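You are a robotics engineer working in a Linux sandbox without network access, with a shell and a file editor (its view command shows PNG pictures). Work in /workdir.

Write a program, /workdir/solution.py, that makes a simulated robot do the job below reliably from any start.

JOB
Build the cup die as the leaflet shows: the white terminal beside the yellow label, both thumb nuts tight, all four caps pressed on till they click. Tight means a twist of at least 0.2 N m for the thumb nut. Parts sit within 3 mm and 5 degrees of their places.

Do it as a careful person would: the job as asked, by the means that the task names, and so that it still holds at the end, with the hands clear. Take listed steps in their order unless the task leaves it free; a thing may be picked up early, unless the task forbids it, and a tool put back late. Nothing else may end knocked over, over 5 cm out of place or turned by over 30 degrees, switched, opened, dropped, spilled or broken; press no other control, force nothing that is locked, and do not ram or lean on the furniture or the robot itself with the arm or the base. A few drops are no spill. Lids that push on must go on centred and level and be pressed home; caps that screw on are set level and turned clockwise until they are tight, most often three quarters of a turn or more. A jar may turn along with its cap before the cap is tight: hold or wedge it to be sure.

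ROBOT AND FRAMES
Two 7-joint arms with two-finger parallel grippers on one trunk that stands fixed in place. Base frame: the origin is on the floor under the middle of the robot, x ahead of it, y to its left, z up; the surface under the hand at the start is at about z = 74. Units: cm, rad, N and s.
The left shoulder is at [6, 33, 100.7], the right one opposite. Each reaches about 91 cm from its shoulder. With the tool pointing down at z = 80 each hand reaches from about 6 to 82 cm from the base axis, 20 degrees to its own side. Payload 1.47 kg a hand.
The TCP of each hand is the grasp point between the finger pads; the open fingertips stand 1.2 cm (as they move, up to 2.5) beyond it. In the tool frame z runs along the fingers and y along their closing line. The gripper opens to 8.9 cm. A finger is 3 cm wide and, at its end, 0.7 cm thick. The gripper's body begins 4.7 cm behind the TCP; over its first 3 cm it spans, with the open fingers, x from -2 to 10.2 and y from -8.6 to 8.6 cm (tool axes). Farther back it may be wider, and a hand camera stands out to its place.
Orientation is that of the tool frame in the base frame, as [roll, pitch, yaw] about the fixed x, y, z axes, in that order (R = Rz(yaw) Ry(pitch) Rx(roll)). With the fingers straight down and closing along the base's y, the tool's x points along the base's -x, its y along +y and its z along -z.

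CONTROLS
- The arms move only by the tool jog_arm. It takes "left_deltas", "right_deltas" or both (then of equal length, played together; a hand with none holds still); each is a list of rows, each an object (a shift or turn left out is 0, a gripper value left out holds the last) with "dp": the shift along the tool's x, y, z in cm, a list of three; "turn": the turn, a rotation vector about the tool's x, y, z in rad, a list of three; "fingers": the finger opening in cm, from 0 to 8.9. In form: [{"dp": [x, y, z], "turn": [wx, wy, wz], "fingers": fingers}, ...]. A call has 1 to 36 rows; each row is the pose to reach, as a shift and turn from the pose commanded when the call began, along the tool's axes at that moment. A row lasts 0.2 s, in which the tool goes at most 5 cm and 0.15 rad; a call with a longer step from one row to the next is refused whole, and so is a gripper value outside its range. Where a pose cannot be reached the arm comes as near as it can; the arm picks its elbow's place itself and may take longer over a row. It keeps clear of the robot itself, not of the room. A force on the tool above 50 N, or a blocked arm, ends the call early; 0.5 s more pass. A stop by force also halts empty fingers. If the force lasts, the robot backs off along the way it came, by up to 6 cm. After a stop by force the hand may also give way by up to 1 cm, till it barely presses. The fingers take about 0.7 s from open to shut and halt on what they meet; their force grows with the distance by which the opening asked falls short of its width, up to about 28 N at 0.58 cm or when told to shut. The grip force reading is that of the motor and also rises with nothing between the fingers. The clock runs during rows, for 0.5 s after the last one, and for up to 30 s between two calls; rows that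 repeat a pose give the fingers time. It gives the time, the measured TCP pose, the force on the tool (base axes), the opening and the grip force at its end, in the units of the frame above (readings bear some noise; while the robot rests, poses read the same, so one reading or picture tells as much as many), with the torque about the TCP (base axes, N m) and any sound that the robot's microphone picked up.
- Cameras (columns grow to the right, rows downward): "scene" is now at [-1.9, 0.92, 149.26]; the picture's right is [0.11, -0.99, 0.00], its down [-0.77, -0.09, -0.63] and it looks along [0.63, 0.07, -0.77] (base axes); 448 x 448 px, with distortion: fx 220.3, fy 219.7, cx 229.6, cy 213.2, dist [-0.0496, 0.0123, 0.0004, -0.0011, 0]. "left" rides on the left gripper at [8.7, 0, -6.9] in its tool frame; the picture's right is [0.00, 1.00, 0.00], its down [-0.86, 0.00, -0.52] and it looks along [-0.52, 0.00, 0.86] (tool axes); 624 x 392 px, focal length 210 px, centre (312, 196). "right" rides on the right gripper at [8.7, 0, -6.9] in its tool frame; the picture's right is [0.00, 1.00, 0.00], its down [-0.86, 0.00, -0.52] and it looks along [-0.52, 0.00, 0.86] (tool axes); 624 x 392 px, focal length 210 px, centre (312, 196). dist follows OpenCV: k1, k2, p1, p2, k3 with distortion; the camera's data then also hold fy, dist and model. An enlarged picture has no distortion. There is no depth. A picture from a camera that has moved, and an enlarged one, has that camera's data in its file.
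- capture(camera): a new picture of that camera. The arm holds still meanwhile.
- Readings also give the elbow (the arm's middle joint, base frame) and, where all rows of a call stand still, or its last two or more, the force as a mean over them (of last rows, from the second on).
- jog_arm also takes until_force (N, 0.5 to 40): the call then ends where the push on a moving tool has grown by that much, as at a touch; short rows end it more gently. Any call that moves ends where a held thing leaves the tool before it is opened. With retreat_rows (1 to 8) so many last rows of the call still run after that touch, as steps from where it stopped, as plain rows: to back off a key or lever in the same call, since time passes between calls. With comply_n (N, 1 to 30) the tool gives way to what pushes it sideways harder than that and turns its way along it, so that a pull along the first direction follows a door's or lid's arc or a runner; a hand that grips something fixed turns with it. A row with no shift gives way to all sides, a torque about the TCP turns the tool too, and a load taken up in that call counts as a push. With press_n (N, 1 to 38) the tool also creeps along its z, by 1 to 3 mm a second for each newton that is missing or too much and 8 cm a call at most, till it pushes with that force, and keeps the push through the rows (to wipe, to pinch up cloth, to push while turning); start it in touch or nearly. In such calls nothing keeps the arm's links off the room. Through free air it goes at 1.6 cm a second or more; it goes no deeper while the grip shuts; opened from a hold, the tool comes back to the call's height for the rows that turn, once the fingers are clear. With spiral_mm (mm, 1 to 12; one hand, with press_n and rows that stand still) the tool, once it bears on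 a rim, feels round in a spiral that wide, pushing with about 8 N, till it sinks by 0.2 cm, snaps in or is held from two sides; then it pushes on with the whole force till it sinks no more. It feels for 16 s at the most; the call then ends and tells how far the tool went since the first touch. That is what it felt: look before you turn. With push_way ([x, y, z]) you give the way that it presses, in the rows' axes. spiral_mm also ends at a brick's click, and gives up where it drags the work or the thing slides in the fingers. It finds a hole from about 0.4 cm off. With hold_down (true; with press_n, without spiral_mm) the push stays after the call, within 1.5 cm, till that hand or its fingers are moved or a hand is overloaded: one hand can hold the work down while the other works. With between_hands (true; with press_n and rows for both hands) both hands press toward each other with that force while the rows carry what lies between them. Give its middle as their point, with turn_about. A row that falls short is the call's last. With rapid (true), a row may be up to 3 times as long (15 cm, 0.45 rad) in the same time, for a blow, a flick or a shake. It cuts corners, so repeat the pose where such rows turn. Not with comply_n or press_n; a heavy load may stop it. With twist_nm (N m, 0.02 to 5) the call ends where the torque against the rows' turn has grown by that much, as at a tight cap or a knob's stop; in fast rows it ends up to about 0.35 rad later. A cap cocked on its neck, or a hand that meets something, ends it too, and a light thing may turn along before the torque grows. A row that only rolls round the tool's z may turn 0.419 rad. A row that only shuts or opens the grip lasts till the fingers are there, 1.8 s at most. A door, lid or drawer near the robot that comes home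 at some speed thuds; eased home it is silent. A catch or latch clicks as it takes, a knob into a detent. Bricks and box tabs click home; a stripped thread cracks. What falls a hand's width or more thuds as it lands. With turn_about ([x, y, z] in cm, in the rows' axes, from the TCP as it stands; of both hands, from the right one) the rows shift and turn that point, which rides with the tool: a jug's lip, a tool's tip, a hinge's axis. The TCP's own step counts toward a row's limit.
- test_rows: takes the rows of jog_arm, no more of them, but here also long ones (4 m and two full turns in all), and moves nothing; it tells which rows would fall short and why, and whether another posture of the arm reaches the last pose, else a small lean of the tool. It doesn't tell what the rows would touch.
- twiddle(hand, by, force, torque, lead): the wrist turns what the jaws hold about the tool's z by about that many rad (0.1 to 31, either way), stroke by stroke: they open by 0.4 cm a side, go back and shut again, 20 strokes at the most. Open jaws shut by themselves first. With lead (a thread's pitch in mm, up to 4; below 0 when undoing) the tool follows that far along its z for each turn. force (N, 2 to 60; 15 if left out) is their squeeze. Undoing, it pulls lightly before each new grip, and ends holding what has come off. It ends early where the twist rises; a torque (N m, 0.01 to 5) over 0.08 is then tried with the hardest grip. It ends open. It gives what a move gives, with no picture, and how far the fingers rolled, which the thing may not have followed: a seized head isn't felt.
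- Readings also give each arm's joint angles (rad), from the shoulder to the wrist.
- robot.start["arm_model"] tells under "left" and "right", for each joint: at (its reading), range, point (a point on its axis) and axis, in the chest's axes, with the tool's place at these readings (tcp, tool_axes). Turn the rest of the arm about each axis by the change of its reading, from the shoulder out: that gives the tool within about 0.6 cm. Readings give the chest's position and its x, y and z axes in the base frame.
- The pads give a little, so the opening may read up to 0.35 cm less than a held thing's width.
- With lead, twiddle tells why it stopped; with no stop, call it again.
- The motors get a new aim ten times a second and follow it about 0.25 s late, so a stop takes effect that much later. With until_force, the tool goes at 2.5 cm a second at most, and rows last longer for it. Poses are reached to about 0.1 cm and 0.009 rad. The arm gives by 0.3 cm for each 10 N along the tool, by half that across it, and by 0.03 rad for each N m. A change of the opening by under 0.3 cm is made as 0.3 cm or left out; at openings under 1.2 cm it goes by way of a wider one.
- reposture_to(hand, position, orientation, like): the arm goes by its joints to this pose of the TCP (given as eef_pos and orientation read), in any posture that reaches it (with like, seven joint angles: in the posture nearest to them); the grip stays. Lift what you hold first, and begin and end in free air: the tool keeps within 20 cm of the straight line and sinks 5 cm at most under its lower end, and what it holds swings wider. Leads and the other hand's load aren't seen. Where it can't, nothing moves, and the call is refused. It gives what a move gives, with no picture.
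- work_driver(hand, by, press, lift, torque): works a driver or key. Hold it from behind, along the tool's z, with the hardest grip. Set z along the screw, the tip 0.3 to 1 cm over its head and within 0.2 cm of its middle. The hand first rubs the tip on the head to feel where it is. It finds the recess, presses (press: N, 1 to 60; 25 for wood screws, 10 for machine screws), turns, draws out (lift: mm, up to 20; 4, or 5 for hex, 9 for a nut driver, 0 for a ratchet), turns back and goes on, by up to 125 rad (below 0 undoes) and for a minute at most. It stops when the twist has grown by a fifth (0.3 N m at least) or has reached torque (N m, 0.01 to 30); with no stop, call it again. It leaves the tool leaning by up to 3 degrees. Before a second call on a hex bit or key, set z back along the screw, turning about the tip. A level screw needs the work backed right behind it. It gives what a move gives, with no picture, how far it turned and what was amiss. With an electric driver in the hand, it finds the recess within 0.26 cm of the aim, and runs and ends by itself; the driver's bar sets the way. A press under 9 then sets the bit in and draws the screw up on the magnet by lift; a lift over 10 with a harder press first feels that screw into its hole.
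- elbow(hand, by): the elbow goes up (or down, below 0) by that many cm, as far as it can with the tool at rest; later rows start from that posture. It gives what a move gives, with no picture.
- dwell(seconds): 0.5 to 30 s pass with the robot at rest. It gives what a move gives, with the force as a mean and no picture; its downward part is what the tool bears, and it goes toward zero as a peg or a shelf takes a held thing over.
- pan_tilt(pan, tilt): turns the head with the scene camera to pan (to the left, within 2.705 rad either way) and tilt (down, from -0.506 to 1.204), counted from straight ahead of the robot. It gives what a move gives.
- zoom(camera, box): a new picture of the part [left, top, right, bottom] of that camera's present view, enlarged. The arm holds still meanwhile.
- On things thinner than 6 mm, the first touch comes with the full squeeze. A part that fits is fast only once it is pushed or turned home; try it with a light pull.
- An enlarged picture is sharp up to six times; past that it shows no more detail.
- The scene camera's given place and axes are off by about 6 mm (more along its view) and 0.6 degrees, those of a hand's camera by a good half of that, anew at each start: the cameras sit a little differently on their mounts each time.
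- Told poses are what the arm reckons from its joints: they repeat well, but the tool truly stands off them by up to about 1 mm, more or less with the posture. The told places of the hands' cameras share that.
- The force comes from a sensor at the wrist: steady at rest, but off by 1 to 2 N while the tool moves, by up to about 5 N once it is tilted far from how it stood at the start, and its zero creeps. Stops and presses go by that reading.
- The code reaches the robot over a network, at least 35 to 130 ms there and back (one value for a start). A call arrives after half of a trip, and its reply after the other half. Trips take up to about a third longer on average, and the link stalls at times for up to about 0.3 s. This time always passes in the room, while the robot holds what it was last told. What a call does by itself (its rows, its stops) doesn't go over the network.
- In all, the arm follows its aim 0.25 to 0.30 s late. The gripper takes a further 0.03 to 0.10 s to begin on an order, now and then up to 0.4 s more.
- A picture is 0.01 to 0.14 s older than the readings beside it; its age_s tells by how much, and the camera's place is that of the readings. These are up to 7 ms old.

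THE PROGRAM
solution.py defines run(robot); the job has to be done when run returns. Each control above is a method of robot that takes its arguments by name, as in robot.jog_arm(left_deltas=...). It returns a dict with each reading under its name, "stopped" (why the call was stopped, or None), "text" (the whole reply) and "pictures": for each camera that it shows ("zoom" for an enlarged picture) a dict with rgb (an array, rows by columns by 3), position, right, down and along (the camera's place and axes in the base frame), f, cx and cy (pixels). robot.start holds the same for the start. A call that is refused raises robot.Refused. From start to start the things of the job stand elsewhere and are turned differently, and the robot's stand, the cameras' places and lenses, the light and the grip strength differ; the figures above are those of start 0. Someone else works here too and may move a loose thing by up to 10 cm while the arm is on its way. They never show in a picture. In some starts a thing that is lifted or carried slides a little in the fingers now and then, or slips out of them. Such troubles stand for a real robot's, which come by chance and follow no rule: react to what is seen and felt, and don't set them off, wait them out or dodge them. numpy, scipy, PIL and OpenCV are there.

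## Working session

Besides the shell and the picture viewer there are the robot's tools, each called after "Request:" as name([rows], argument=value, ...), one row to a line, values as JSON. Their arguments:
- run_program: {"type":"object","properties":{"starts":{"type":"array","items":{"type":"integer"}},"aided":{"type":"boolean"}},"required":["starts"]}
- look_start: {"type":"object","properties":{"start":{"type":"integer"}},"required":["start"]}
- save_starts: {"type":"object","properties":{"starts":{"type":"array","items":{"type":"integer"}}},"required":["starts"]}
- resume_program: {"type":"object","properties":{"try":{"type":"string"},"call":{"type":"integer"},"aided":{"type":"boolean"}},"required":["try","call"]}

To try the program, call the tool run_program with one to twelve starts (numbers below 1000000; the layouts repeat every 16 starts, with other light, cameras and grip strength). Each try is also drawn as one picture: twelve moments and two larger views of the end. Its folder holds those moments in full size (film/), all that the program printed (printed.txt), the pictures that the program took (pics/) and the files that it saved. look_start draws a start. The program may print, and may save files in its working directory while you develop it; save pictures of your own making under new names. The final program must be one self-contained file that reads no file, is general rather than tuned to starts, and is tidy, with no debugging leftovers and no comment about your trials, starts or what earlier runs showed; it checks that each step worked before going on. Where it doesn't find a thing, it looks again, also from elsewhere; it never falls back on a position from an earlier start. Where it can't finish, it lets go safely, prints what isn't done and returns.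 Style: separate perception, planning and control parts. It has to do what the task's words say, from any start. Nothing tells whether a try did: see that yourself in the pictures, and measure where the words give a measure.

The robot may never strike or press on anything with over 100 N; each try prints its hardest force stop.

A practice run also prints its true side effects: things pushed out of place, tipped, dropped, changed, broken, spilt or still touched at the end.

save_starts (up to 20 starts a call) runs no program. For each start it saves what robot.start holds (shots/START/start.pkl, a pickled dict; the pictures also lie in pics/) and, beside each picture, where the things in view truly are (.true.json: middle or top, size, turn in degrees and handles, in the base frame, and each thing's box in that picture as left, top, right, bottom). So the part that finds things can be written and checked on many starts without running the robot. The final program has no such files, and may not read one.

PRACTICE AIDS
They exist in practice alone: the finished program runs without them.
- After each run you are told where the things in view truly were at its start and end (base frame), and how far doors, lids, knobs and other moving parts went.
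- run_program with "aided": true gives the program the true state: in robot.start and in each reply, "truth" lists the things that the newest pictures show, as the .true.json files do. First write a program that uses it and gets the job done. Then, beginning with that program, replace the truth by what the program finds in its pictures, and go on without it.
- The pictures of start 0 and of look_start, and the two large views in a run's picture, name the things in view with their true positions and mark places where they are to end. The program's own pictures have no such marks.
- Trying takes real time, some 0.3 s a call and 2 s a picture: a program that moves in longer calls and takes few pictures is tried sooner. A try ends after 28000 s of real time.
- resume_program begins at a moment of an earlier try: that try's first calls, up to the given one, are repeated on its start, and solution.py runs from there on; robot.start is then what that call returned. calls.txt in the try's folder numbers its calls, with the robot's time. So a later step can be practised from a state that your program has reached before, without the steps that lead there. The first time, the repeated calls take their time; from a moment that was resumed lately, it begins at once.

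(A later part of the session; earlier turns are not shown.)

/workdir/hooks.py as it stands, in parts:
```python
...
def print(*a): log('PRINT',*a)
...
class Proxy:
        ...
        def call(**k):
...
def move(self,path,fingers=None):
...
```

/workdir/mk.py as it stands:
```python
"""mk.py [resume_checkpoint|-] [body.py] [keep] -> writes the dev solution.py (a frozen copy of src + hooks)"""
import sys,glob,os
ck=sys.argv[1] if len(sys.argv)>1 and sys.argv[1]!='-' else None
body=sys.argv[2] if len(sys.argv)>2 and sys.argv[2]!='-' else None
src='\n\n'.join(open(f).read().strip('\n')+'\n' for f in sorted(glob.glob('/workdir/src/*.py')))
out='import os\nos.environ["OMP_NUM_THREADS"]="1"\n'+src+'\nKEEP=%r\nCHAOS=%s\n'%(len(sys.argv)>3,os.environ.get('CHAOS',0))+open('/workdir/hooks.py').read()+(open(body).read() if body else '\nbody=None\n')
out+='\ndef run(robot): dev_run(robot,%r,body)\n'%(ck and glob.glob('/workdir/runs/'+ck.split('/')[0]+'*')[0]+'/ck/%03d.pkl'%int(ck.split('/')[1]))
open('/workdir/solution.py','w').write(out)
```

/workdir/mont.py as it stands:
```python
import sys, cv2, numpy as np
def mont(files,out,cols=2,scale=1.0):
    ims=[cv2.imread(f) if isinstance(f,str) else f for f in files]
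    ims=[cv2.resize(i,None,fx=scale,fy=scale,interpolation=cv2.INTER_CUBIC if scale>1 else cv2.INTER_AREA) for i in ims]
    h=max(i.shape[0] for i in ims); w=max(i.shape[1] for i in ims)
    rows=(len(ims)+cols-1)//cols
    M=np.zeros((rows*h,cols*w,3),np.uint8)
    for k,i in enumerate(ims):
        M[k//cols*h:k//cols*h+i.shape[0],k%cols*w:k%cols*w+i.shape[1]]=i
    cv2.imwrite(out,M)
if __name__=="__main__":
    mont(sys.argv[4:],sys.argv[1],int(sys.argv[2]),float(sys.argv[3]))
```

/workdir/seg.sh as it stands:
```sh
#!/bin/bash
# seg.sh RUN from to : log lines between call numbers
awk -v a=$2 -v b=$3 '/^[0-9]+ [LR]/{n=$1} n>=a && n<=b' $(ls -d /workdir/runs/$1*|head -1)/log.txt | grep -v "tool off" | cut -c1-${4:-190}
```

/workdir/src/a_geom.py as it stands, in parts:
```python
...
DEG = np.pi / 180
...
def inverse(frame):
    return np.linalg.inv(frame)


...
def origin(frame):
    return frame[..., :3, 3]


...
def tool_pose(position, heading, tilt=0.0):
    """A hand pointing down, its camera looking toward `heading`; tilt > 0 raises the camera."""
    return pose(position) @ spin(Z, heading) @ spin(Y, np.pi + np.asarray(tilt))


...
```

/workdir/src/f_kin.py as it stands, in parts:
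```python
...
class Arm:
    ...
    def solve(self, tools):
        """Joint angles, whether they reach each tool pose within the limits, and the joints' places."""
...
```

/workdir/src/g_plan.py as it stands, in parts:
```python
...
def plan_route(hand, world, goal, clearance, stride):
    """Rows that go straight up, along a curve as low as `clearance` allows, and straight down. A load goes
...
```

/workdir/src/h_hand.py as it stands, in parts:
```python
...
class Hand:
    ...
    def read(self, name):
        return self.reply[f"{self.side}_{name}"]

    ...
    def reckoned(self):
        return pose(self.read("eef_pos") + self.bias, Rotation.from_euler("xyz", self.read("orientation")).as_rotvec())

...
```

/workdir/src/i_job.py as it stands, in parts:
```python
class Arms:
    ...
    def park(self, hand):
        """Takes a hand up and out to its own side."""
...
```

```bash
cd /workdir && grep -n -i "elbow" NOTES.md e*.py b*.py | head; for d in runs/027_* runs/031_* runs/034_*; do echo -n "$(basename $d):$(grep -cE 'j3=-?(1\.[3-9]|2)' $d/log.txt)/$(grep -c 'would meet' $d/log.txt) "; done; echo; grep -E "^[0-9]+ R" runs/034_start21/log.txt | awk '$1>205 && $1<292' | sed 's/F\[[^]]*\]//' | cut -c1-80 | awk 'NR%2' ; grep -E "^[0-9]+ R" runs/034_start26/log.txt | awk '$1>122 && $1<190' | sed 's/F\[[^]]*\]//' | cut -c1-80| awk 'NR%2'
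```

```text
027_start64:0/0 027_start66:0/0 027_start68:0/0 027_start69:0/0 027_start71:0/0 027_start72:0/0 027_start73:2/0 027_start78:0/0 031_start104:3/0 031_start105:9/0 031_start106:75/0 031_start107:0/0 031_start108:32/0 031_start109:97/0 031_start110:29/0 031_start111:0/0 034_start16:14/0 034_start19:89/0 034_start21:92/8 034_start26:151/0 034_start28:21/0 034_start35:19/0 
206 R 3r p[50.38 -44.39 79.72]  w4.00 j3=0.9
208 R 1r f0.0 p[50.37 -44.31 78.51]  w2.60 j3=0.9
211 R 20r p[45.81 13.88 80.16]  w2.60 j3=2.0
213 R 1r f3.5 p[45.79 13.92 78.14]  w3.44 j3=2.0
216 R 5r f4.0 p[48.73 14.09 80.95]  w4.09 j3=2.6
219 R 6r until_=5 p[48.72 14.15 78.67]  w4.09 j3=2.6
222 R 15r p[46.67 14.33 80.3 ]  w2.69 j3=2.0
224 R 1r f3.5 p[46.66 14.32 78.34]  w3.44 j3=2.0
227 R 16r f8.9 p[50.05 7.88 86.15]  w8.88 j3=2.6
231 R 16r f8.9 p[40.65 16.11 82.6 ]  w8.88 j3=1.9
235 R 19r p[43.71 13.86 85.62]  w8.88 j3=2.3
238 R 14r f8.9 p[51.13 6.07 99.43]  w8.88 j3=2.5
242 R 14r f8.9 p[39.5 16.48 96.55]  w8.88 j3=1.8
246 R 19r p[47.77 10.59 90.22]  w8.88 j3=2.3
249 R 15r f8.9 p[50.29 7.7 86.13]  w8.88 j3=2.6
253 R 16r f8.9 p[40.86 16.12 82.59]  w8.88 j3=1.9
257 R 23r f8.9 p[47.85 14.34 83.39]  w8.88 j3=2.3
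261 R 3r p[47.83 14.45 79.77]  w4.00 j3=2.4
263 R 1r f0.0 p[47.91 14.52 78.13]  w2.69 j3=2.4
266 R 8r until_=4 p[46.13 14.03 77.86]  w2.63 j3=2.0
268 R 22r f8.9 p[49.18 13.94 84.42]  w8.88 j3=2.6
272 R 15r f8.9 p[50.22 7.68 86.68]  w8.88 j3=2.6
276 R 16r f8.9 p[40.75 16.04 83.09]  w8.88 j3=1.9
280 R 16r f8.9 p[49.16 15.47 84.33]  w8.88 j3=2.3
284 R 3r p[49.31 15.58 80.91]  w4.03 j3=2.3
286 R 1r f0.0 p[49.26 15.65 78.43]  w2.63 j3=2.3
289 R 9r until_=4 p[41.03 2.51 77.3 ]  w2.63 j3=2.0 STOP 9: touch
291 R 36r f8.9 p[40.34 2.31 89.85]  w8.88 j3=2.4
134 R 31r f8.9 p[34.47 -2.55 98.59]  w8.88 j3=0.9
138 R 14r f8.9 p[38.62 -11.64 102.12]  w8.88
142 R 13r f8.9 p[31.55 -2.21 100.24]  w8.88 j3=1.1
146 R 35r f8.9 p[34.54 -2.56 98.55]  w8.88 j3=1.2
150 R 3r p[34.49 -2.42 94.78]  w6.60 j3=1.2
152 R 1r f0.0 p[34.53 -2.4 84.38]  w5.20 j3=1.1
155 R 9r until_=4 p[36.53 -4.76 77.75]  w5.20 j3=1.2 STOP 8: touch
157 R 18r f8.9 p[30.76 -2.89 97.84]  w8.88 j3=2.1
161 R 14r f8.9 p[35.76 -4.22 99.41]  w8.88 j3=2.4
165 R 14r f8.9 p[36.91 -9.29 97.87]  w8.88 j3=2.4
168 R 19r f8.9 p[28.68 -2.49 102.99]  w8.88 j3=2.2
172 R 14r f8.9 p[36.38 -3.39 104.96]  w8.88 j3=2.3
176 R 13r f8.9 p[37.28 -11.26 102.94]  w8.88 j3=2.5
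179 R 19r f8.9 p[30.77 -2.85 97.83]  w8.88 j3=2.1
183 R 14r f8.9 p[35.72 -4.1 99.44]  w8.88 j3=2.3
187 R 13r f8.9 p[36.97 -9.21 97.82]  w8.88 j3=2.4
```

```bash
cd /workdir && cat > b5.py <<'E'

def body(job):
    L,R=job.hands; job.park(L); job.park(R)
    def show(tag): builtins.print(tag,np.round(R.joints,1),'plan',R.arm.solve(R.tool)[0][0].round(1),'elbow',np.round(R.read('elbow')),'tw',R.twisted,'t',R.reply['time'])
    def go(p,h,t):
        try: R.move(plan_route(R,job.world,tool_pose(p,h*DEG,t*DEG),9,4.5))
        except Mishap as m: builtins.print(m)
        show('go %s %s %s'%(p,h,t))
    def up(by):
        try: R.reply=R.call('elbow',hand='right',by=by); d=inverse(R.tool)@R.reckoned(); show('elbow %d'%by); builtins.print('   ',origin(d),R.reply['stopped'],[l for l in R.reply['text'].split('\n') if 'elbow' in l or 'reach' in l][0][:150])
        except Mishap as m: builtins.print(m)
    go((50,-44,90),75,-20); go((46,14,90),180,65); go((48,14,90),75,30); up(5); up(40)
    go((46,14,90),180,65); up(40); go((34,-2,95),-45,-45); up(40); go((31,-3,97),10,20); up(40); go((36,-9,97),100,30); up(40)
    job.park(R); show('parked')
E
python mk.py - b5.py
```

```text
(no output)
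```

Request:
run_program(starts=[21])

```text
start 21: the program ran to its end; ended at 60 s after 19 calls; force stops 0; side effects: none; picture: runs/035_start21/film.png
truly, at the start (base frame, cm): insulating plate middle [38.3, 15.0, 74.4], turned 98.0 degrees; heater plate middle [59.4, 21.0, 75.8], turned -90.0 degrees; cavity block middle [75.1, 28.0, 76.3], turned 71.0 degrees; punch plate middle [74.5, -7.0, 75.8], turned -90.0 degrees; ejector plug middle [53.4, -26.2, 76.2], turned -3.0 degrees; cup punch middle [65.5, 4.0, 78.7], turned -90.0 degrees; draw ring middle [65.5, -11.5, 75.7], turned -90.0 degrees; guide pillar middle [73.5, -29.5, 80.7], turned -90.0 degrees; rubber spring middle [42.6, -20.0, 76.3], turned -96.0 degrees; ejector plug middle [49.5, -32.0, 76.2], turned -90.0 degrees; cup punch middle [41.2, -13.1, 77.5], turned 93.0 degrees; draw ring middle [65.5, -19.7, 75.7], turned -90.0 degrees; guide pillar middle [73.5, -36.5, 80.7], turned -90.0 degrees; rubber spring middle [79.9, -39.5, 76.3], turned 143.0 degrees; thumb nut middle [49.5, -37.5, 76.0], turned 90.0 degrees; punch cap middle [61.1, -24.8, 76.0], turned -5.0 degrees
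truly, at the end (base frame, cm): insulating plate middle [38.3, 15.0, 74.4], turned 98.0 degrees; heater plate middle [59.4, 21.0, 75.8], turned -90.0 degrees; cavity block middle [75.1, 28.0, 76.3], turned 71.0 degrees; punch plate middle [74.5, -7.0, 75.8], turned -90.0 degrees; ejector plug middle [53.4, -26.2, 76.2], turned -3.0 degrees; cup punch middle [65.5, 4.0, 78.7], turned -90.0 degrees; draw ring middle [65.5, -11.5, 75.7], turned -90.0 degrees; guide pillar middle [73.5, -29.5, 80.7], turned -90.0 degrees; rubber spring middle [42.6, -20.0, 76.3], turned -96.0 degrees; ejector plug middle [49.5, -32.0, 76.2], turned -90.0 degrees; cup punch middle [41.2, -13.1, 77.5], turned 93.0 degrees; draw ring middle [65.5, -19.7, 75.7], turned -90.0 degrees; guide pillar middle [73.5, -36.5, 80.7], turned -90.0 degrees; rubber spring middle [79.9, -39.5, 76.3], turned 143.0 degrees; thumb nut middle [49.5, -37.5, 76.0], turned 90.0 degrees; punch cap middle [61.1, -24.8, 76.0], turned -5.0 degrees
go (50, -44, 90) 75 -20 [-0.6  0.1  0.2  2.2  0.4  1.   1.2] plan [-0.4  0.1  0.   2.2  0.4  1.   1.2] elbow [ 12. -36. 130.] tw False t 11.1
go (46, 14, 90) 180 65 [-0.9 -1.3  1.8  2.1  0.4  0.2  1.2] plan [ 1.1  0.4  0.   2.  -1.6  1.   2.3] elbow [ -8.  -8. 108.] tw True t 16.6
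the right hand didn't get to its goal (it fell short)
go (48, 14, 90) 75 30 [-2.  -1.3  2.2  0.4  0.6  1.9  2.4] plan [ 1.   1.2  0.   0.6 -0.3  1.8  2.6] elbow [ 23.  -9. 105.] tw False t 22.5
elbow 5 [-2.  -1.3  2.2  0.4  0.6  1.9  2.4] plan [ 1.   1.2  0.   0.6 -0.3  1.8  2.6] elbow [ 23.  -9. 105.] tw False t 23.7
    [ 0.01 -0.01  0.02] None left_elbow: [-3.69, 25.6, 127.91]
elbow 40 [-2.  -1.3  2.2  0.4  0.6  1.9  2.4] plan [ 1.   1.2  0.   0.6 -0.3  1.8  2.6] elbow [ 23.  -9. 105.] tw False t 24.9
    [ 0.01 -0.01  0.02] None left_elbow: [-3.69, 25.6, 127.91]
go (46, 14, 90) 180 65 [-0.9 -1.2  1.8  2.1  0.2  0.2  1.3] plan [ 1.1  0.4  0.   2.  -1.6  1.   2.3] elbow [ -8.  -8. 109.] tw False t 29.5
elbow 40 [-1.8 -0.4  2.9  2.  -1.5  0.9  2.3] plan [ 1.1  0.4  0.   2.  -1.6  1.   2.3] elbow [ 11. -17. 125.] tw False t 32.1
    [0.04 0.04 0.03] None left_elbow: [-3.69, 25.6, 127.91]
go (34, -2, 95) -45 -45 [-1.4 -0.1  2.6  2.1 -0.7  1.4 -0.9] plan [ 1.2  0.1  0.   2.1 -0.7  1.4 -0.9] elbow [  8. -26. 130.] tw False t 38.1
elbow 40 [-1.4 -0.1  2.6  2.1 -0.7  1.4 -0.9] plan [ 1.2  0.1  0.   2.1 -0.7  1.4 -0.9] elbow [  8. -26. 130.] tw False t 39.0
    [-0.03 -0.04  0.03] None left_elbow: [-3.69, 25.6, 127.91]
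go (31, -3, 97) 10 20 [-1.6  0.1  2.3  2.1  0.2  1.4 -2.6] plan [ 0.8 -0.   0.   2.   0.2  1.4 -2.6] elbow [ 10. -31. 130.] tw False t 43.0
elbow 40 [-1.6  0.1  2.3  2.1  0.2  1.4 -2.6] plan [ 0.8 -0.   0.   2.   0.2  1.4 -2.6] elbow [ 10. -31. 130.] tw False t 43.9
    [-0.   -0.11 -0.  ] None left_elbow: [-3.67, 25.71, 127.89]
go (36, -9, 97) 100 30 [-0.7 -0.5  1.4  2.1 -0.   1.4  2.1] plan [ 0.9 -0.   0.   2.1 -0.4  1.5  2.4] elbow [ -0. -21. 127.] tw False t 53.7
elbow 40 [-0.5 -0.1  1.4  2.1 -0.3  1.4  2.3] plan [ 0.9 -0.   0.   2.1 -0.4  1.5  2.4] elbow [  6. -27. 130.] tw False t 54.9
    [ 0.08 -0.04  0.04] None left_elbow: [-3.67, 25.71, 127.89]
parked [-0.7 -0.6 -0.   2.4 -0.   1.4  0. ] plan [-0.7 -0.6  0.   2.4 -0.   1.4  0. ] elbow [ -4. -26. 128.] tw False t 60.2
done 0 real 38 0 mishaps
```

```bash
cd /workdir && ./seg.sh 034_start26 296 326 150 | grep -v "r f8.9 p\|locate"; echo ...; ./seg.sh 034_start26 408 431 150 | grep -v "r f8.9 p\|locate"; python mont.py v/a.png 4 0.7 runs/034_start26/o/{301,303,307,420,422,426}.jpg runs/034_start21/o/{325,67}.jpg 2>&1 | tail -n 1;  ls runs/034_start26/o | awk -F. '$2=="jpg" && (($1>295&&$1<312)||($1>410&&$1<432)){printf "%s ",$1}'
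```

```text
   search thumb nut [66.09 -40.49 76.61] lean 91 50.9s
   scrutinise thumb nut True 67s
   plan_pick right cost 13.7 direct False p[65.62 -39.65 78.68] head -96 tilt -20 hold [-0.75 0. 2.56] 1.6s
   refine thumb nut merit 0.95 at [66.07 -40.38 76.61] lean 90.9
302 R 5r f3.3 p[65.2 -39.4 80.64] F[0.2 -0.1 0.3] w3.36 j3=1.0
   refine thumb nut merit 0.94 at [66.05 -40.31 76.61] lean 91.0
304 R 3r p[65.18 -39.41 80.56] F[0.2 -0.2 0. ] w3.36 j3=1.0
305 R 5r until_=5 p[65.67 -39.46 78.72] F[0. 0. 0.1] w3.36 j3=0.9
306 R 1r f0.0 p[65.66 -39.46 78.73] F[0.1 -0.1 0.2] w2.68 j3=0.9
=== MISHAP the thumb nut isn't in the fingers as it was (checkpoint 307, real 1566s)
308 R 4r until_=15 p[65.64 -39.39 79.75] F[0. -0.1 -0.3] w2.68 j3=1.0
   plan_put p[51.54 -33.73 78.27] head -105 tilt 50 c10.3 1.5s
   plan_put p[51.05 -33.65 78.18] head -120 tilt 55 c11.2 1.2s
309 R 16r p[51.58 -33.69 80.34] F[-0.4 -0.3 -0.1] w2.68 j3=1.3
310 R 8r until_=4 p[51.63 -33.75 79.54] F[0.1 -0.4 0.5] w0.00 j3=1.3 STOP 5: the held thing left the tool
=== TEST pillar cap flip (checkpoint 310, real 1582s)
   plan_pick right cost 21.2 direct False p[57.68 -41.3 78.27] head -105 tilt -20 hold [-0.28 0. 1.53] 5.6s
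   refine pillar cap flipped merit 0.97 at [57.51 -41.98 76.09] lean 179.8
313 R 5r f3.9 p[57.76 -41.16 79.78] F[0.2 -0.2 0. ] w3.88 j3=1.0
   refine pillar cap flipped merit 0.66 at [57.48 -41.99 76.06] lean 179.7
315 R 12r p[56.95 -40.74 91. ] F[0.1 -0.4 0.5] w3.88 j3=1.5
317 R 22r p[53.5 -47.61 86.09] F[0. -0.1 0.2] w3.84 j3=1.4
319 R 18r p[55.41 -41.58 91.8 ] F[-0.1 -0.2 0.2] w3.88 j3=1.4
321 R 17r p[55.62 -35.17 82.71] F[0.3 -0.1 0.2] w3.88 j3=0.9
323 R 20r p[56.53 -43.08 90.99] F[0. -0.4 0.4] w3.88 j3=1.1
   search pillar cap flipped [57.5 -42.04 76.11] lean 180 40.0s
   scrutinise pillar cap flipped True 64s
   plan_pick None 1.0s
   plan_drag [57.5 -42.04 76.92] [3.7 1.53 0. ]
=== MISHAP the pillar cap flipped is out of reach (checkpoint 324, real 1667s)
325 R 1r f0.0 p[56.53 -43.08 90.99] F[0. -0.2 0.1] w0.00 j3=1.1
326 R 4r until_=15 p[56.6 -43.1 91.93] F[0.4 -0.6 -0.1] w0.00 j3=1.1
...
408 R 19r p[61.43 -42.46 88.45] F[-0.3 0.1 0.1] w8.84
   search punch cap [64.12 -40.35 76.11] lean 180 29.4s
   scrutinise punch cap True 71s
   plan_pick right cost 22.1 direct False p[64.04 -41.39 78.46] head 86 tilt -20 hold [-0.46 -0. 1.8 ] 3.3s
   refine punch cap merit 0.00 at [64.03 -40.36 76.11] lean 180.0
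   search punch cap None 19.9s
   scrutinise punch cap False 40s
=== MISHAP the punch cap isn't where it was (checkpoint 430, real 2281s)
431 R 4r until_=15 p[63.33 -41.41 91.8 ] F[0. -0.4 0.2] w8.84

297 299 301 303 307 412 414 416 418 420 422 424 426 428 430 
```

```bash
cd /workdir && ls && wc -l src/* && cat ed.py && cat mk.py && cat final.py
```

```text
Kleft.pkl
b1.py
b2.py
b3.py
b4.py
b5.py
coll.py
dev.py
dev0.py
dims.py
dims2.py
dims3.py
e1.py
e10.py
e11.py
e2.py
e3.py
e4.py
e5.py
e6.py
e7.py
e8.py
e9.py
ed.py
final.py
final_v1.py
hooks.py
kin0.py
kin1.py
lay.py
lg.sh
mk.py
mont.py
off.py
ortho.py
pics
replay.py
runs
seg.sh
shots
solution.py
src
src_old1
src_old2
src_old3
src_old4
src_old5
src_old6
src_old7
start0
t0.py
t1.py
t10.py
t11.py
t12.py
t13.py
t14.py
t15.py
t16.py
t17.py
t18.py
t19.py
t2.py
t20.py
t21.py
t22.py
t23.py
t24.py
t25.py
t26.py
t27.py
t28.py
t29.py
t3.py
t30.py
t31.py
t32.py
t33.py
t34.py
t35.py
t36.py
t37.py
t38.py
t39.py
t4.py
t40.py
t41.py
t42.py
t43.py
t5.py
t6.py
t7.py
t8.py
t9.py
v
zp.py
   114 src/a_geom.py
   173 src/b_shape.py
   191 src/c_parts.py
   367 src/d_view.py
   283 src/e_world.py
    59 src/f_kin.py
   337 src/g_plan.py
   172 src/h_hand.py
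   506 src/i_job.py
  2202 total
def sub(path, old, new, n=1):
    path='/workdir/src/'+path if '/' not in path and path[1]=='_' else path
    s=open(path).read(); assert s.count(old)>=1,(path,old); assert n==0 or s.count(old)==1,('many',path,old); open(path,'w').write(s.replace(old,new))
def between(path, start, end, new):
    """replaces from `start` up to (not including) `end`"""
    path='/workdir/src/'+path if '/' not in path and path[1]=='_' else path
    s=open(path).read(); i=s.index(start); j=s.index(end,i+1) if end else len(s); open(path,'w').write(s[:i]+new+s[j:])
"""mk.py [resume_checkpoint|-] [body.py] [keep] -> writes the dev solution.py (a frozen copy of src + hooks)"""
import sys,glob,os
ck=sys.argv[1] if len(sys.argv)>1 and sys.argv[1]!='-' else None
body=sys.argv[2] if len(sys.argv)>2 and sys.argv[2]!='-' else None
src='\n\n'.join(open(f).read().strip('\n')+'\n' for f in sorted(glob.glob('/workdir/src/*.py')))
out='import os\nos.environ["OMP_NUM_THREADS"]="1"\n'+src+'\nKEEP=%r\nCHAOS=%s\n'%(len(sys.argv)>3,os.environ.get('CHAOS',0))+open('/workdir/hooks.py').read()+(open(body).read() if body else '\nbody=None\n')
out+='\ndef run(robot): dev_run(robot,%r,body)\n'%(ck and glob.glob('/workdir/runs/'+ck.split('/')[0]+'*')[0]+'/ck/%03d.pkl'%int(ck.split('/')[1]))
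open('/workdir/solution.py','w').write(out)
"""writes the final solution.py from src, without the dev prints"""
import glob,re
src='\n\n'.join(open(f).read().strip('\n')+'\n' for f in sorted(glob.glob('/workdir/src/*.py')))
src,n=re.subn(r'\n +print\("(gap|pressed)[^\n]*','',src)
open('/workdir/solution.py','w').write(src); compile(src,'solution','exec'); print(n,'dev prints removed;',src.count('\n'),'lines')
```

```bash
cd /workdir && cat src/g_plan.py
```

```text
def probes(width, held=None, hold=None, pitch=0.7):
    """Points on the hand, and on a thing held at the pose `hold`, in the tool's frame."""
    points = gripper(round(width, 1), True).shape.skin(pitch)
    return points if held is None else np.r_[points, apply(hold, held.kind.shape.skin(pitch))]


def headroom(relief, tools, points, margin):
    """For each tool pose, the least height of the points over whatever lies within `margin` of them."""
    chunks = [apply(chunk, points) for chunk in np.array_split(tools, len(tools) // 200 + 1)]
    return np.concatenate([(chunk[..., 2] - relief.under(chunk, margin)).min(1) for chunk in chunks])


def hand_costs(arm, relief, tools, width, opening, rise):
    """What it costs to have the hand at each pose around a thing that wide, and `rise` above it."""
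    shape, tools = tools.shape[:-2], tools.reshape(-1, 4, 4)
    shut = probes(width)
    points = np.r_[probes(opening), shut[shut[:, 2] > 0]]
    points = points[(points[:, 2] > -9) | (np.arange(len(points)) % 5 == 0)]
    costs, left = np.full(len(tools), np.inf), np.flatnonzero(tools[:, 2, 2] < -0.05)
    left = left[norm(origin(tools[left]) - 20 * tools[left, :3, 2] - arm.shoulder) < 80]
    left = left[headroom(relief, tools[left], points[points[:, 2] > 0], 0.25) > 0.06]
    left = left[headroom(relief, tools[left], points, 0.25) > 0.06]
    if len(left):
        crowding = sum(0.5 * (headroom(relief, tools[left], points, margin) < 0.06) for margin in (0.5, 1.0, 1.75))
        crowding += 3 * np.maximum(1 - headroom(relief, tools[left], points[points[:, 2] < -3], 0.75), 0)
        lean = angle_between(tools[left, :3, 2], -Z)
        strain = np.maximum(arm.strain(tools[left], relief), arm.strain(raised(tools[left], rise)))
        costs[left] = crowding + 2 * lean + strain
    return costs.reshape(shape)


@lru_cache(maxsize=None)
def grasps(kind):
    """Tool poses in a thing's frame at which the fingers can hold it, and what each costs."""
    depth, tip = min(0.9, kind.width / 2 - 0.35), fingertip(kind.width)
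    levels = np.array(kind.levels)
    if kind.round:
        level, tilt, offset = grid(range(len(levels)), np.array([-30, -15, -8, 0, 8, 15, 30]) * DEG, (0, -0.8, 0.8)).T
        tools = tool_pose(np.outer(levels[level.astype(int)] + depth, Z) + np.outer(offset, X), 0.0, tilt)
        return tools @ pose((depth - tip) * Z), 0.2 * level + np.where(offset * tilt, np.inf, 2 * np.abs(offset))
    length = kind.shape.high[0]
    level, offset, end, tilt, roll = grid(range(len(levels)), np.linspace(-0.8, 0.8, 9) * length,
                                          around(1 if kind.reversible else 2), np.arange(-30, 46, 15) * DEG,
                                          np.arange(-10, 11, 5) * DEG).T
    tools = pose(np.outer(offset, X), np.outer(roll, X)) @ tool_pose((0, 0, 0), end, tilt)
    corners = apply(tools, grid((-1.5, 1.5), (-kind.width / 2, kind.width / 2), [tip])).reshape(-1, 2, 2, 3)
    lowest = np.take_along_axis(corners, corners[..., 2].argmin(1)[:, None, :, None], 1)[:, 0]
    tools = raised(tools, levels[level.astype(int)] - lowest[..., 2].max(1))
    tools = pose(np.outer(offset - (lowest[..., 0].mean(1) + corners[..., 0].mean((1, 2))) / 2, X)) @ tools
    costs = 0.2 * level + 0.45 * np.abs(offset) + 12 * np.abs(roll) + 1.5 * np.abs(tilt)
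    if kind is HEATER:
        costs[offset > 2] = np.inf      # the terminal is in the way
    return tools, costs


@lru_cache(maxsize=None)
def turning_grasps(kind):
    """Grasps of a thing that isn't the right way up, each costed with the best way to set it down from there."""
    if not kind.round:
        tools, costs = grasps(kind)
        tools = stances(kind)[3] @ tools
        return tools, costs + releases(kind, inverse(tools))[1].min(0)
    length, tip = kind.shape.high[2], fingertip(kind.width)
    depths = (-0.55, -0.4, -0.15, 0.2, 0.45, 0.7, 1.1)      # a slanting finger takes a thin thing with its corner
    along, depth, tilt = grid(np.linspace(-0.5, length + 0.5, 11), depths, around(36)).T
    tools = tool_pose(np.outer(along, Z), 0.0, tilt) @ pose(np.outer(depth - tip, Z))
    heights = np.arange(0.05, length, 0.1)
    across, _, down = np.moveaxis(apply(inverse(tools), np.outer(heights, Z)), -1, 0)
    inside = np.minimum(1.6 - np.abs(across), tip - down)       # how far the thing's axis lies within the pads
    excess = 2 * kind.shape.radii(heights) - kind.width
    bearing = 0.1 * np.sum((inside > 0.25) & (np.abs(excess) < 0.1), 1)
    usable = (bearing > 0.45) & ~np.any((inside > -0.6) & (excess > 0.1), 1) & (down.min(1) > -3.5)
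    costs = 1 / bearing[usable] + 0.1 * np.abs(along[usable] - length / 2)
    return tools[usable], costs + releases(kind, inverse(tools[usable]))[1].min(0)


def releases(kind, holds):
    """Attitudes in which a held thing can be let go on level ground, and their costs. Near enough to upright, a
    round thing rights itself. On its side, or as a plate on its end, a thing needs one more grasp."""
    if not kind.round:
        frames = np.repeat(stances(kind)[:4, None], len(holds), 1)
        return frames, np.where((frames @ inverse(holds))[..., 2, 2] < -0.55, np.c_[[0, 11, 11, 20]], np.inf)
    shape, tilts = kind.shape, np.arange(-65, 66, 5) * DEG
    tools = tool_pose((0, 0, 0), 0.0, tilts)
    frames = tools[:, None] @ holds
    lowest = np.array([apply(each, shape.points[::3])[..., 2].min(-1) for each in frames])
    room = apply(tools, probes(kind.width + 0.8))[..., 2].min(1)[:, None] - lowest
    angle = np.arccos(np.clip(np.abs(frames[..., 2, 2]) if kind.two_faced else frames[..., 2, 2], -1, 1))
    tipping, askew = np.arctan2(shape.drums[0][2], shape.centre[2]), np.abs(angle - np.pi / 2)
    costs = np.select([angle < 0.55 * tipping, askew < 0.5], [2 * angle / tipping, 10 + 2 * askew], 20 - angle)
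    costs += 25 * np.clip(angle - np.pi / 2 - 0.1, 0, 0.4)      # short of its side, it rocks back on to its head
    drop = np.maximum(0.25 - room, 0)
    costs += np.abs(tilts)[:, None] + 2 * np.maximum(0.8 - room, 0) + np.where(drop < 0.7, 4 * drop, np.inf)
    frames[..., :3, 3] -= place(frames, shape.centre) * (1, 1, 0) + (lowest - drop)[..., None] * Z
    return frames, costs


def centred(hold, kind):
    """A thing's pose in the tool's frame once the fingers have squared it up and taken it to the middle."""
    if kind.round:
        turn = swing(hold[:3, 2], unit(hold[:3, 2] * (1, 0, 1)))
    else:
        turn = swing(hold[:3, 1], np.sign(hold[1, 1]) * Y)
    hold = moved(hold, fingertip(kind.width) * Z, np.r_[0, 0, 0, turn])
    return pose(-hold[1, 3] * Y) @ hold


@dataclass
class Pick:
    cost: float
    thing: Thing
    hand: object
    tool: np.ndarray
    opening: float
    direct: bool        # whether the thing can go straight to its place from this grasp


DETOUR = 4     # what it costs to set a thing down and take it again


def plan_pick(hands, world, thing, seat, rise, without=()):
    """The best way to take a thing: so that it can go to its seat, or else to a better place for a new grasp."""
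    kind, relief, plans = thing.kind, world.relief(thing, *without), []
    tumbled = thing.pose[2, 2] < (0.7 if kind.round else -0.5)
    tools, costs = turning_grasps(kind) if tumbled else grasps(kind)
    picks = thing.pose @ symmetries(kind)[:, None] @ tools
    likely = (np.abs(picks[..., 2, 1]) < (0.3 if kind.round else 0.65)) & (picks[..., 2, 2] < -0.6) & np.isfinite(costs)
    central = (np.abs(origin(tools)[:, 0]) < 3.5) & (costs < 3) & (tools[:, 2, 2] < -kind.upright) & (not tumbled)
    repeats = sum(np.abs(picks - miss).sum((-2, -1)) < 2 for miss in world.misses)
    for hand in hands:
        put_costs = np.full(len(tools), np.inf)
        put_costs[central] = hand_costs(hand.arm, relief, seat @ symmetries(kind)[:, None] @ tools[central],
                                        kind.width, kind.width + 0.8, rise).min(0)
        for spare, risk in ((1.4, 0), (0.7, 1.5)):
            total = np.full(likely.shape, np.inf)
            total[likely] = hand_costs(hand.arm, relief, picks[likely], kind.width, kind.width + spare, 5)
            total += risk + 2 * repeats + costs + np.minimum(put_costs, DETOUR)
            total += 0.3 if hand.parked else 0.03 * norm(turn_of(picks @ inverse(hand.tool)))
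            best = np.unravel_index(total.argmin(), total.shape)
            plans.append(Pick(total[best], thing, hand, picks[best], kind.width + spare, put_costs[best[1]] < DETOUR))
    best = min(plans, key=lambda plan: plan.cost)
    return best if np.isfinite(best.cost) else None


def plan_clearing(hands, world, thing, seat):
    """If loose things keep the fingers from a part, a way to take the nearest of them; else None."""
    def gap(other):
        points = [apply(each.pose, each.kind.shape.skin(1.0)) for each in (thing, other)]
        return norm(points[0][:, None] - points[1]).min()

    near = sorted((other for other in world.others(thing) if other.loose and gap(other) < 4), key=gap)
    if near and plan_pick(hands, world, thing, seat, 0, near):
        for other in near:
            pick = plan_pick(hands, world, other, seat, 0)
            if pick:
                return replace(pick, direct=False)
    return None


def plan_drag(world, thing):
    """The point on top of a thing by which to draw it, and the shift that brings it most into the open. A plate
    on its edge is tipped on to its back."""
    relief, skin = world.relief(thing), apply(thing.pose, thing.kind.shape.skin(0.5))
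    near = skin[norm((skin - thing.centre)[:, :2]) < 0.5 + 0.5 * thing.kind.width]
    shifts = rotate(spin(Z, around(16)), 4 * X)
    swept = skin + np.linspace(0.2, 1, 5)[:, None, None, None] * shifts[:, None]
    bumps = np.mean(relief.under(swept, 0) > swept[..., 2] + 0.2, (0, 2))
    crowding = np.mean(relief.under(swept[-1], 2) > skin[:, 2].min() + 0.3, 1)
    remoteness = norm(thing.centre + shifts - world.base.centre * (1, 0, 1))
    toppling = shifts @ thing.pose[:3, 2] * (not thing.kind.round and abs(thing.pose[2, 2]) < 0.3)
    costs = 10 * bumps + crowding + 0.02 * remoteness + 0.3 * toppling
    return np.r_[thing.centre[:2], near[:, 2].max()], shifts[costs.argmin()]


def plan_put(hand, world, goals, rise, extra=0.0):
    """Of the poses that the held thing may be brought to, the one that suits the hand best, and its cost."""
    kind, tools = hand.held.kind, goals @ inverse(hand.hold)
    relief = world.relief(hand.held)
    costs = np.minimum(*(hand_costs(hand.arm, relief, raised(tools, drop), kind.width, kind.width + 0.8, rise)
                         + 3 * drop for drop in (0.0, 0.4)))
    costs += extra + 0.05 * norm(turn_of(tools @ inverse(hand.tool)))
    return (goals[costs.argmin()], costs.min()) if np.isfinite(costs).any() else (None, np.inf)


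def plan_rest(hands, hand, world, seat):
    """A free place near the robot to set the held thing down, the right way up if that can be done."""
    kind, relief = hand.held.kind, world.relief(hand.held)
    spots = grid(np.arange(34, 70, 2.0), np.arange(-40, 41, 2.0), [0.0])
    spots[:, 2] = Relief(world.table, world.all(TRAY)).under(spots)
    spots = spots[(relief.under(spots) < spots[:, 2] + 0.1) & (norm((spots - hand.arm.shoulder)[:, :2]) < 64)]
    inserter = min((each.arm.shoulder for each in hands), key=lambda shoulder: norm(shoulder - origin(seat)))
    reach = (spots - inserter) * (1, 1, 0)
    costs = 0.03 * norm(spots - hand.held.centre) + 0.2 * np.maximum(np.abs(norm(reach) - 50) - 10, 0)
    costs += sum(relief.under(spots, kind.width / 2 + margin) > spots[:, 2] + 0.3 for margin in (2, 3, 5))
    costs += sum(2 * (norm(spots - rest) < 8) for rest in world.rests)
    costs += 0.2 * (relief.under(np.linspace(hand.held.centre, spots, 30), 2.0).max(0) - spots[:, 2])
    frames, frame_costs = releases(kind, hand.hold[None])
    options = []
    for index in np.argsort(frame_costs[:, 0]):
        least = frame_costs[index, 0]
        if not np.isfinite(least) or any(cost < least + 2 for _, cost in options):
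            break
        goals = pose(spots)[:, None] @ spin(Z, around(24)) @ frames[index, 0]
        sole = apply(goals, kind.shape.skin(1.5)[::3])
        ground = spots[:, 2, None, None]
        level = np.all((relief.under(sole, 1.0) < ground + 0.3) & (relief.under(sole, 0) > ground - 0.3), -1)
        lengthwise = np.abs(np.sum(goals[..., :3, 2] * unit(reach)[:, None], -1)) * (least > 10)
        extra = (least + costs[:, None] + 2 * lengthwise)[level]
        some = np.argsort(extra, kind="stable")[:1000]
        options.append(plan_put(hand, world, goals[level][some], 3, extra[some]))
    return min(options, key=lambda option: option[1], default=[None])[0]


def plan_hover(hand, step, goal):
    """Where the tool waits over a part's way in; a plate waits to one side, as it would hide the die."""
    sides = np.outer((0, 0) if step.kind.round else (8.5, -8.5), goal[:3, 1])
    tools = pose(sides + (step.depth + 2.2) * Z) @ goal @ inverse(hand.hold)
    return tools[np.argmin(hand.arm.strain(tools) + 0.1 * norm(origin(tools) - origin(hand.tool)))]


def plan_reach(hands, relief, point, width, leans):
    """A hand, and a pose at which it has its fingertips, that far apart, at a point. It points straight down, or
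    leans outward by one of the given angles."""
    plans = [(np.inf, None, None)]
    for hand in hands:
        outward = pose(point, np.outer(leans, unit(np.cross(point - hand.arm.shoulder, Z))))
        tools = (outward[:, None] @ tool_pose(fingertip(width) * Z, around(24))).reshape(-1, 4, 4)
        costs = hand_costs(hand.arm, relief, raised(tools, 0.3), width, width + 1.4 * (width > 0), 3)
        costs += 2 * hand.parked + 0.1 * norm(turn_of(tools @ inverse(hand.tool)))
        plans.append((costs.min(), hand, tools[costs.argmin()]))
    return min(plans, key=lambda plan: plan[0])[1:]


def plan_view(hand, world, point, distance, heading=np.pi, tilt=20 * DEG):
    """A tool pose from which the camera sees a point past the fingers, near the wished heading and tilt."""
    turns, tilts = grid(wrap(around(24)), np.arange(-15, 51, 5) * DEG).T
    tools = tool_pose((0, 0, 0), heading + turns, tilts)
    tools[:, :3, 3] = point - place(tools @ CAMERA_MOUNT, distance * unit(Z - 0.16 * Y))
    costs = np.abs(turns) + 2 * np.abs(tilts - tilt) + hand.arm.strain(tools)
    costs[headroom(world.relief(), tools, probes(hand.width, pitch=1.5), 2.0) < 2] = np.inf
    return tools[costs.argmin()] if np.isfinite(costs.min()) else None


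def glide(start, goal, shares, turn=None):
    """Poses between two tool poses; the heading changes by `turn`, else the short way."""
    (lean, heading), (last_lean, last_heading) = lean_and_heading(start), lean_and_heading(goal)
    turn = wrap(last_heading - heading) if turn is None else turn
    places = origin(start) + np.outer(shares, origin(goal) - origin(start))
    return pose(places, lean + np.outer(shares, last_lean - lean)) @ tool_pose((0, 0, 0), heading + shares * turn)


def paced(path, stride, turn=0.13):
    """Rows along a finely drawn path that start and end gently, at most `stride` and `turn` apart."""
    steps = inverse(path[:-1]) @ path[1:]
    clock = np.r_[0, np.cumsum(np.maximum(norm(origin(steps)) / stride, norm(turn_of(steps)) / turn) + 1e-9)]
    if clock[-1] < 1e-3:
        return path[-1:]
    speeds = np.ones(int(clock[-1]) + 2)
    speeds[[0, -1]] = 0.5
    marks = np.interp(np.cumsum(speeds) / speeds.sum() * clock[-1], clock, np.arange(len(path)))
    before = np.minimum(marks.astype(int), len(steps) - 1)
    shares = (marks - before)[:, None]
    return path[before] @ pose(shares * origin(steps[before]), shares * turn_of(steps[before]))


def straight(start, goal, stride):
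    return paced(glide(start, goal, np.linspace(0, 1, 12)), stride)


def jiggle(frame, size, kind):
    """Poses that rub a part to and fro through `frame`, in ever new directions, under a light push."""
    clock = np.arange(1, 21)
    fade = np.minimum(1, (clock[-1] - clock) / 2)
    way = np.c_[np.cos(clock / 6), np.sin(clock / 6), 0 * clock]
    shifts = (size * fade * np.sin(clock))[:, None] * way - 0.15 * Z
    twists = 0.5 * size / kind.shape.high[0] * fade * np.sin(clock / 1.45) * (not kind.round)
    return frame @ pose(shifts, np.outer(twists, Z))


def strides(paths, points):
    """How far the fastest of the tool's points goes over the table from each pose of the paths to the next."""
    return norm(np.diff(apply(paths, points)[..., :2], axis=1)).max(-1)


def lifted(paths, relief, points, clearance):
    """The paths at the least heights at which the tool's points clear everything, rising and sinking on a slope."""
    room = headroom(relief, paths.reshape(-1, 4, 4), points, 1.25).reshape(paths.shape[:2])
    heights = origin(paths)[..., 2] + clearance - room
    heights[:, [0, -1]] = np.maximum(heights[:, [0, -1]], origin(paths)[:, [0, -1], 2])
    gone = np.cumsum(np.pad(strides(paths, points[::len(points) // 20]), ((0, 0), (1, 0))), 1)
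    sloped = heights[:, None] - 1.2 * np.maximum(np.abs(gone[:, None] - gone[..., None]) - 1.5, 0)
    return raised(paths, sloped.max(-1) - origin(paths)[..., 2])


def hazard(paths, world, relief, load):
    """The length of each path, which counts for more where a load would fall far or on to other things."""
    points, ground = apply(paths, load), world.table + TRAY.shape.high[2]
    fall = np.maximum(points[..., 2].min(-1) - ground, 0)
    clutter = np.minimum(3 * np.mean(relief.under(points, 2.0) > ground + 0.3, -1), 1)
    lengths = np.hypot(strides(paths, load), np.diff(origin(paths)[..., 2]))
    return np.sum(lengths * (1 + 0.3 * fall + clutter * (2 + fall))[:, 1:], 1) + 2 * fall[:, 0] + 2 * fall[:, -1]


def plan_rise(hand, height):
    """Rows that swing the whole arm up about its shoulder, which a wrist at its limits doesn't hinder."""
    axis = unit(np.cross(origin(hand.tool) - hand.arm.shoulder, Z))
    path = moved(hand.tool, hand.arm.shoulder, np.outer(np.arange(0, 1.5, 0.03), np.r_[0, 0, 0, axis]))
    return paced(path[:np.argmax(origin(path)[:, 2] > height) + 2], 3)


def plan_route(hand, world, goal, clearance, stride):
    """Rows that go straight up, along a curve as low as `clearance` allows, and straight down. A load goes
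    round other things rather than over them."""
    relief, start, shares = world.relief(hand.held), hand.tool, np.linspace(0, 1, 46)
    wanted = hand.arm.sense * (hand.joints[6] - hand.arm.solve(goal)[0][0, 6])
    turn = wanted + wrap(lean_and_heading(goal)[1] - lean_and_heading(start)[1] - wanted)
    paths = np.array([glide(start, goal, np.clip((shares - max(late, 0)) / (1 - abs(late)), 0, 1), turn)
                      for late in (0, -0.6, 0.6)])
    paths[..., :3, 3] = origin(glide(start, goal, shares))
    inward = unit((hand.arm.shoulder - (origin(start) + origin(goal)) / 2) * (1, 1, 0))
    bends = np.multiply.outer([(0, 0), (8, 8), (19, 19)], inward)
    if hand.held:
        pulls = np.concatenate([[0 * X]] + [rotate(spin(Z, around(8)), size * X) for size in (10, 24)])
        bends = np.r_[bends, pulls[grid(range(len(pulls)), range(len(pulls)))]]
    bows = 3 * (shares * (1 - shares))[:, None] * (np.c_[1 - shares, shares] @ bends)
    paths = (pose(bows)[:, None] @ paths).reshape(-1, len(shares), 4, 4)
    if hand.held:
        load = apply(hand.hold, hand.held.kind.shape.paint)
        stretch = norm(place(paths, -22 * Z) - hand.arm.shoulder)
        overreach = np.maximum(stretch.max(1) - np.maximum(stretch[:, [0, -1]].max(1), 70), 0)
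        risks = hazard(lifted(paths, relief, load, clearance), world, relief, load) + 50 * overreach
        paths = paths[np.argsort(risks)[:24]]
    paths = lifted(paths, relief, probes(hand.width, hand.held, hand.hold), clearance)
    costs = hazard(paths, world, relief, load) if hand.held else np.arange(len(paths))
    misses = np.sum(~hand.arm.solve(paths[:, ::3])[1].reshape(len(paths), -1), 1)
    path = paths[np.argmin(costs + 1000 * misses)]
    return np.r_[straight(start, path[0], 0.6 * stride), paced(path, stride), straight(path[-1], goal, 0.6 * stride)]
```

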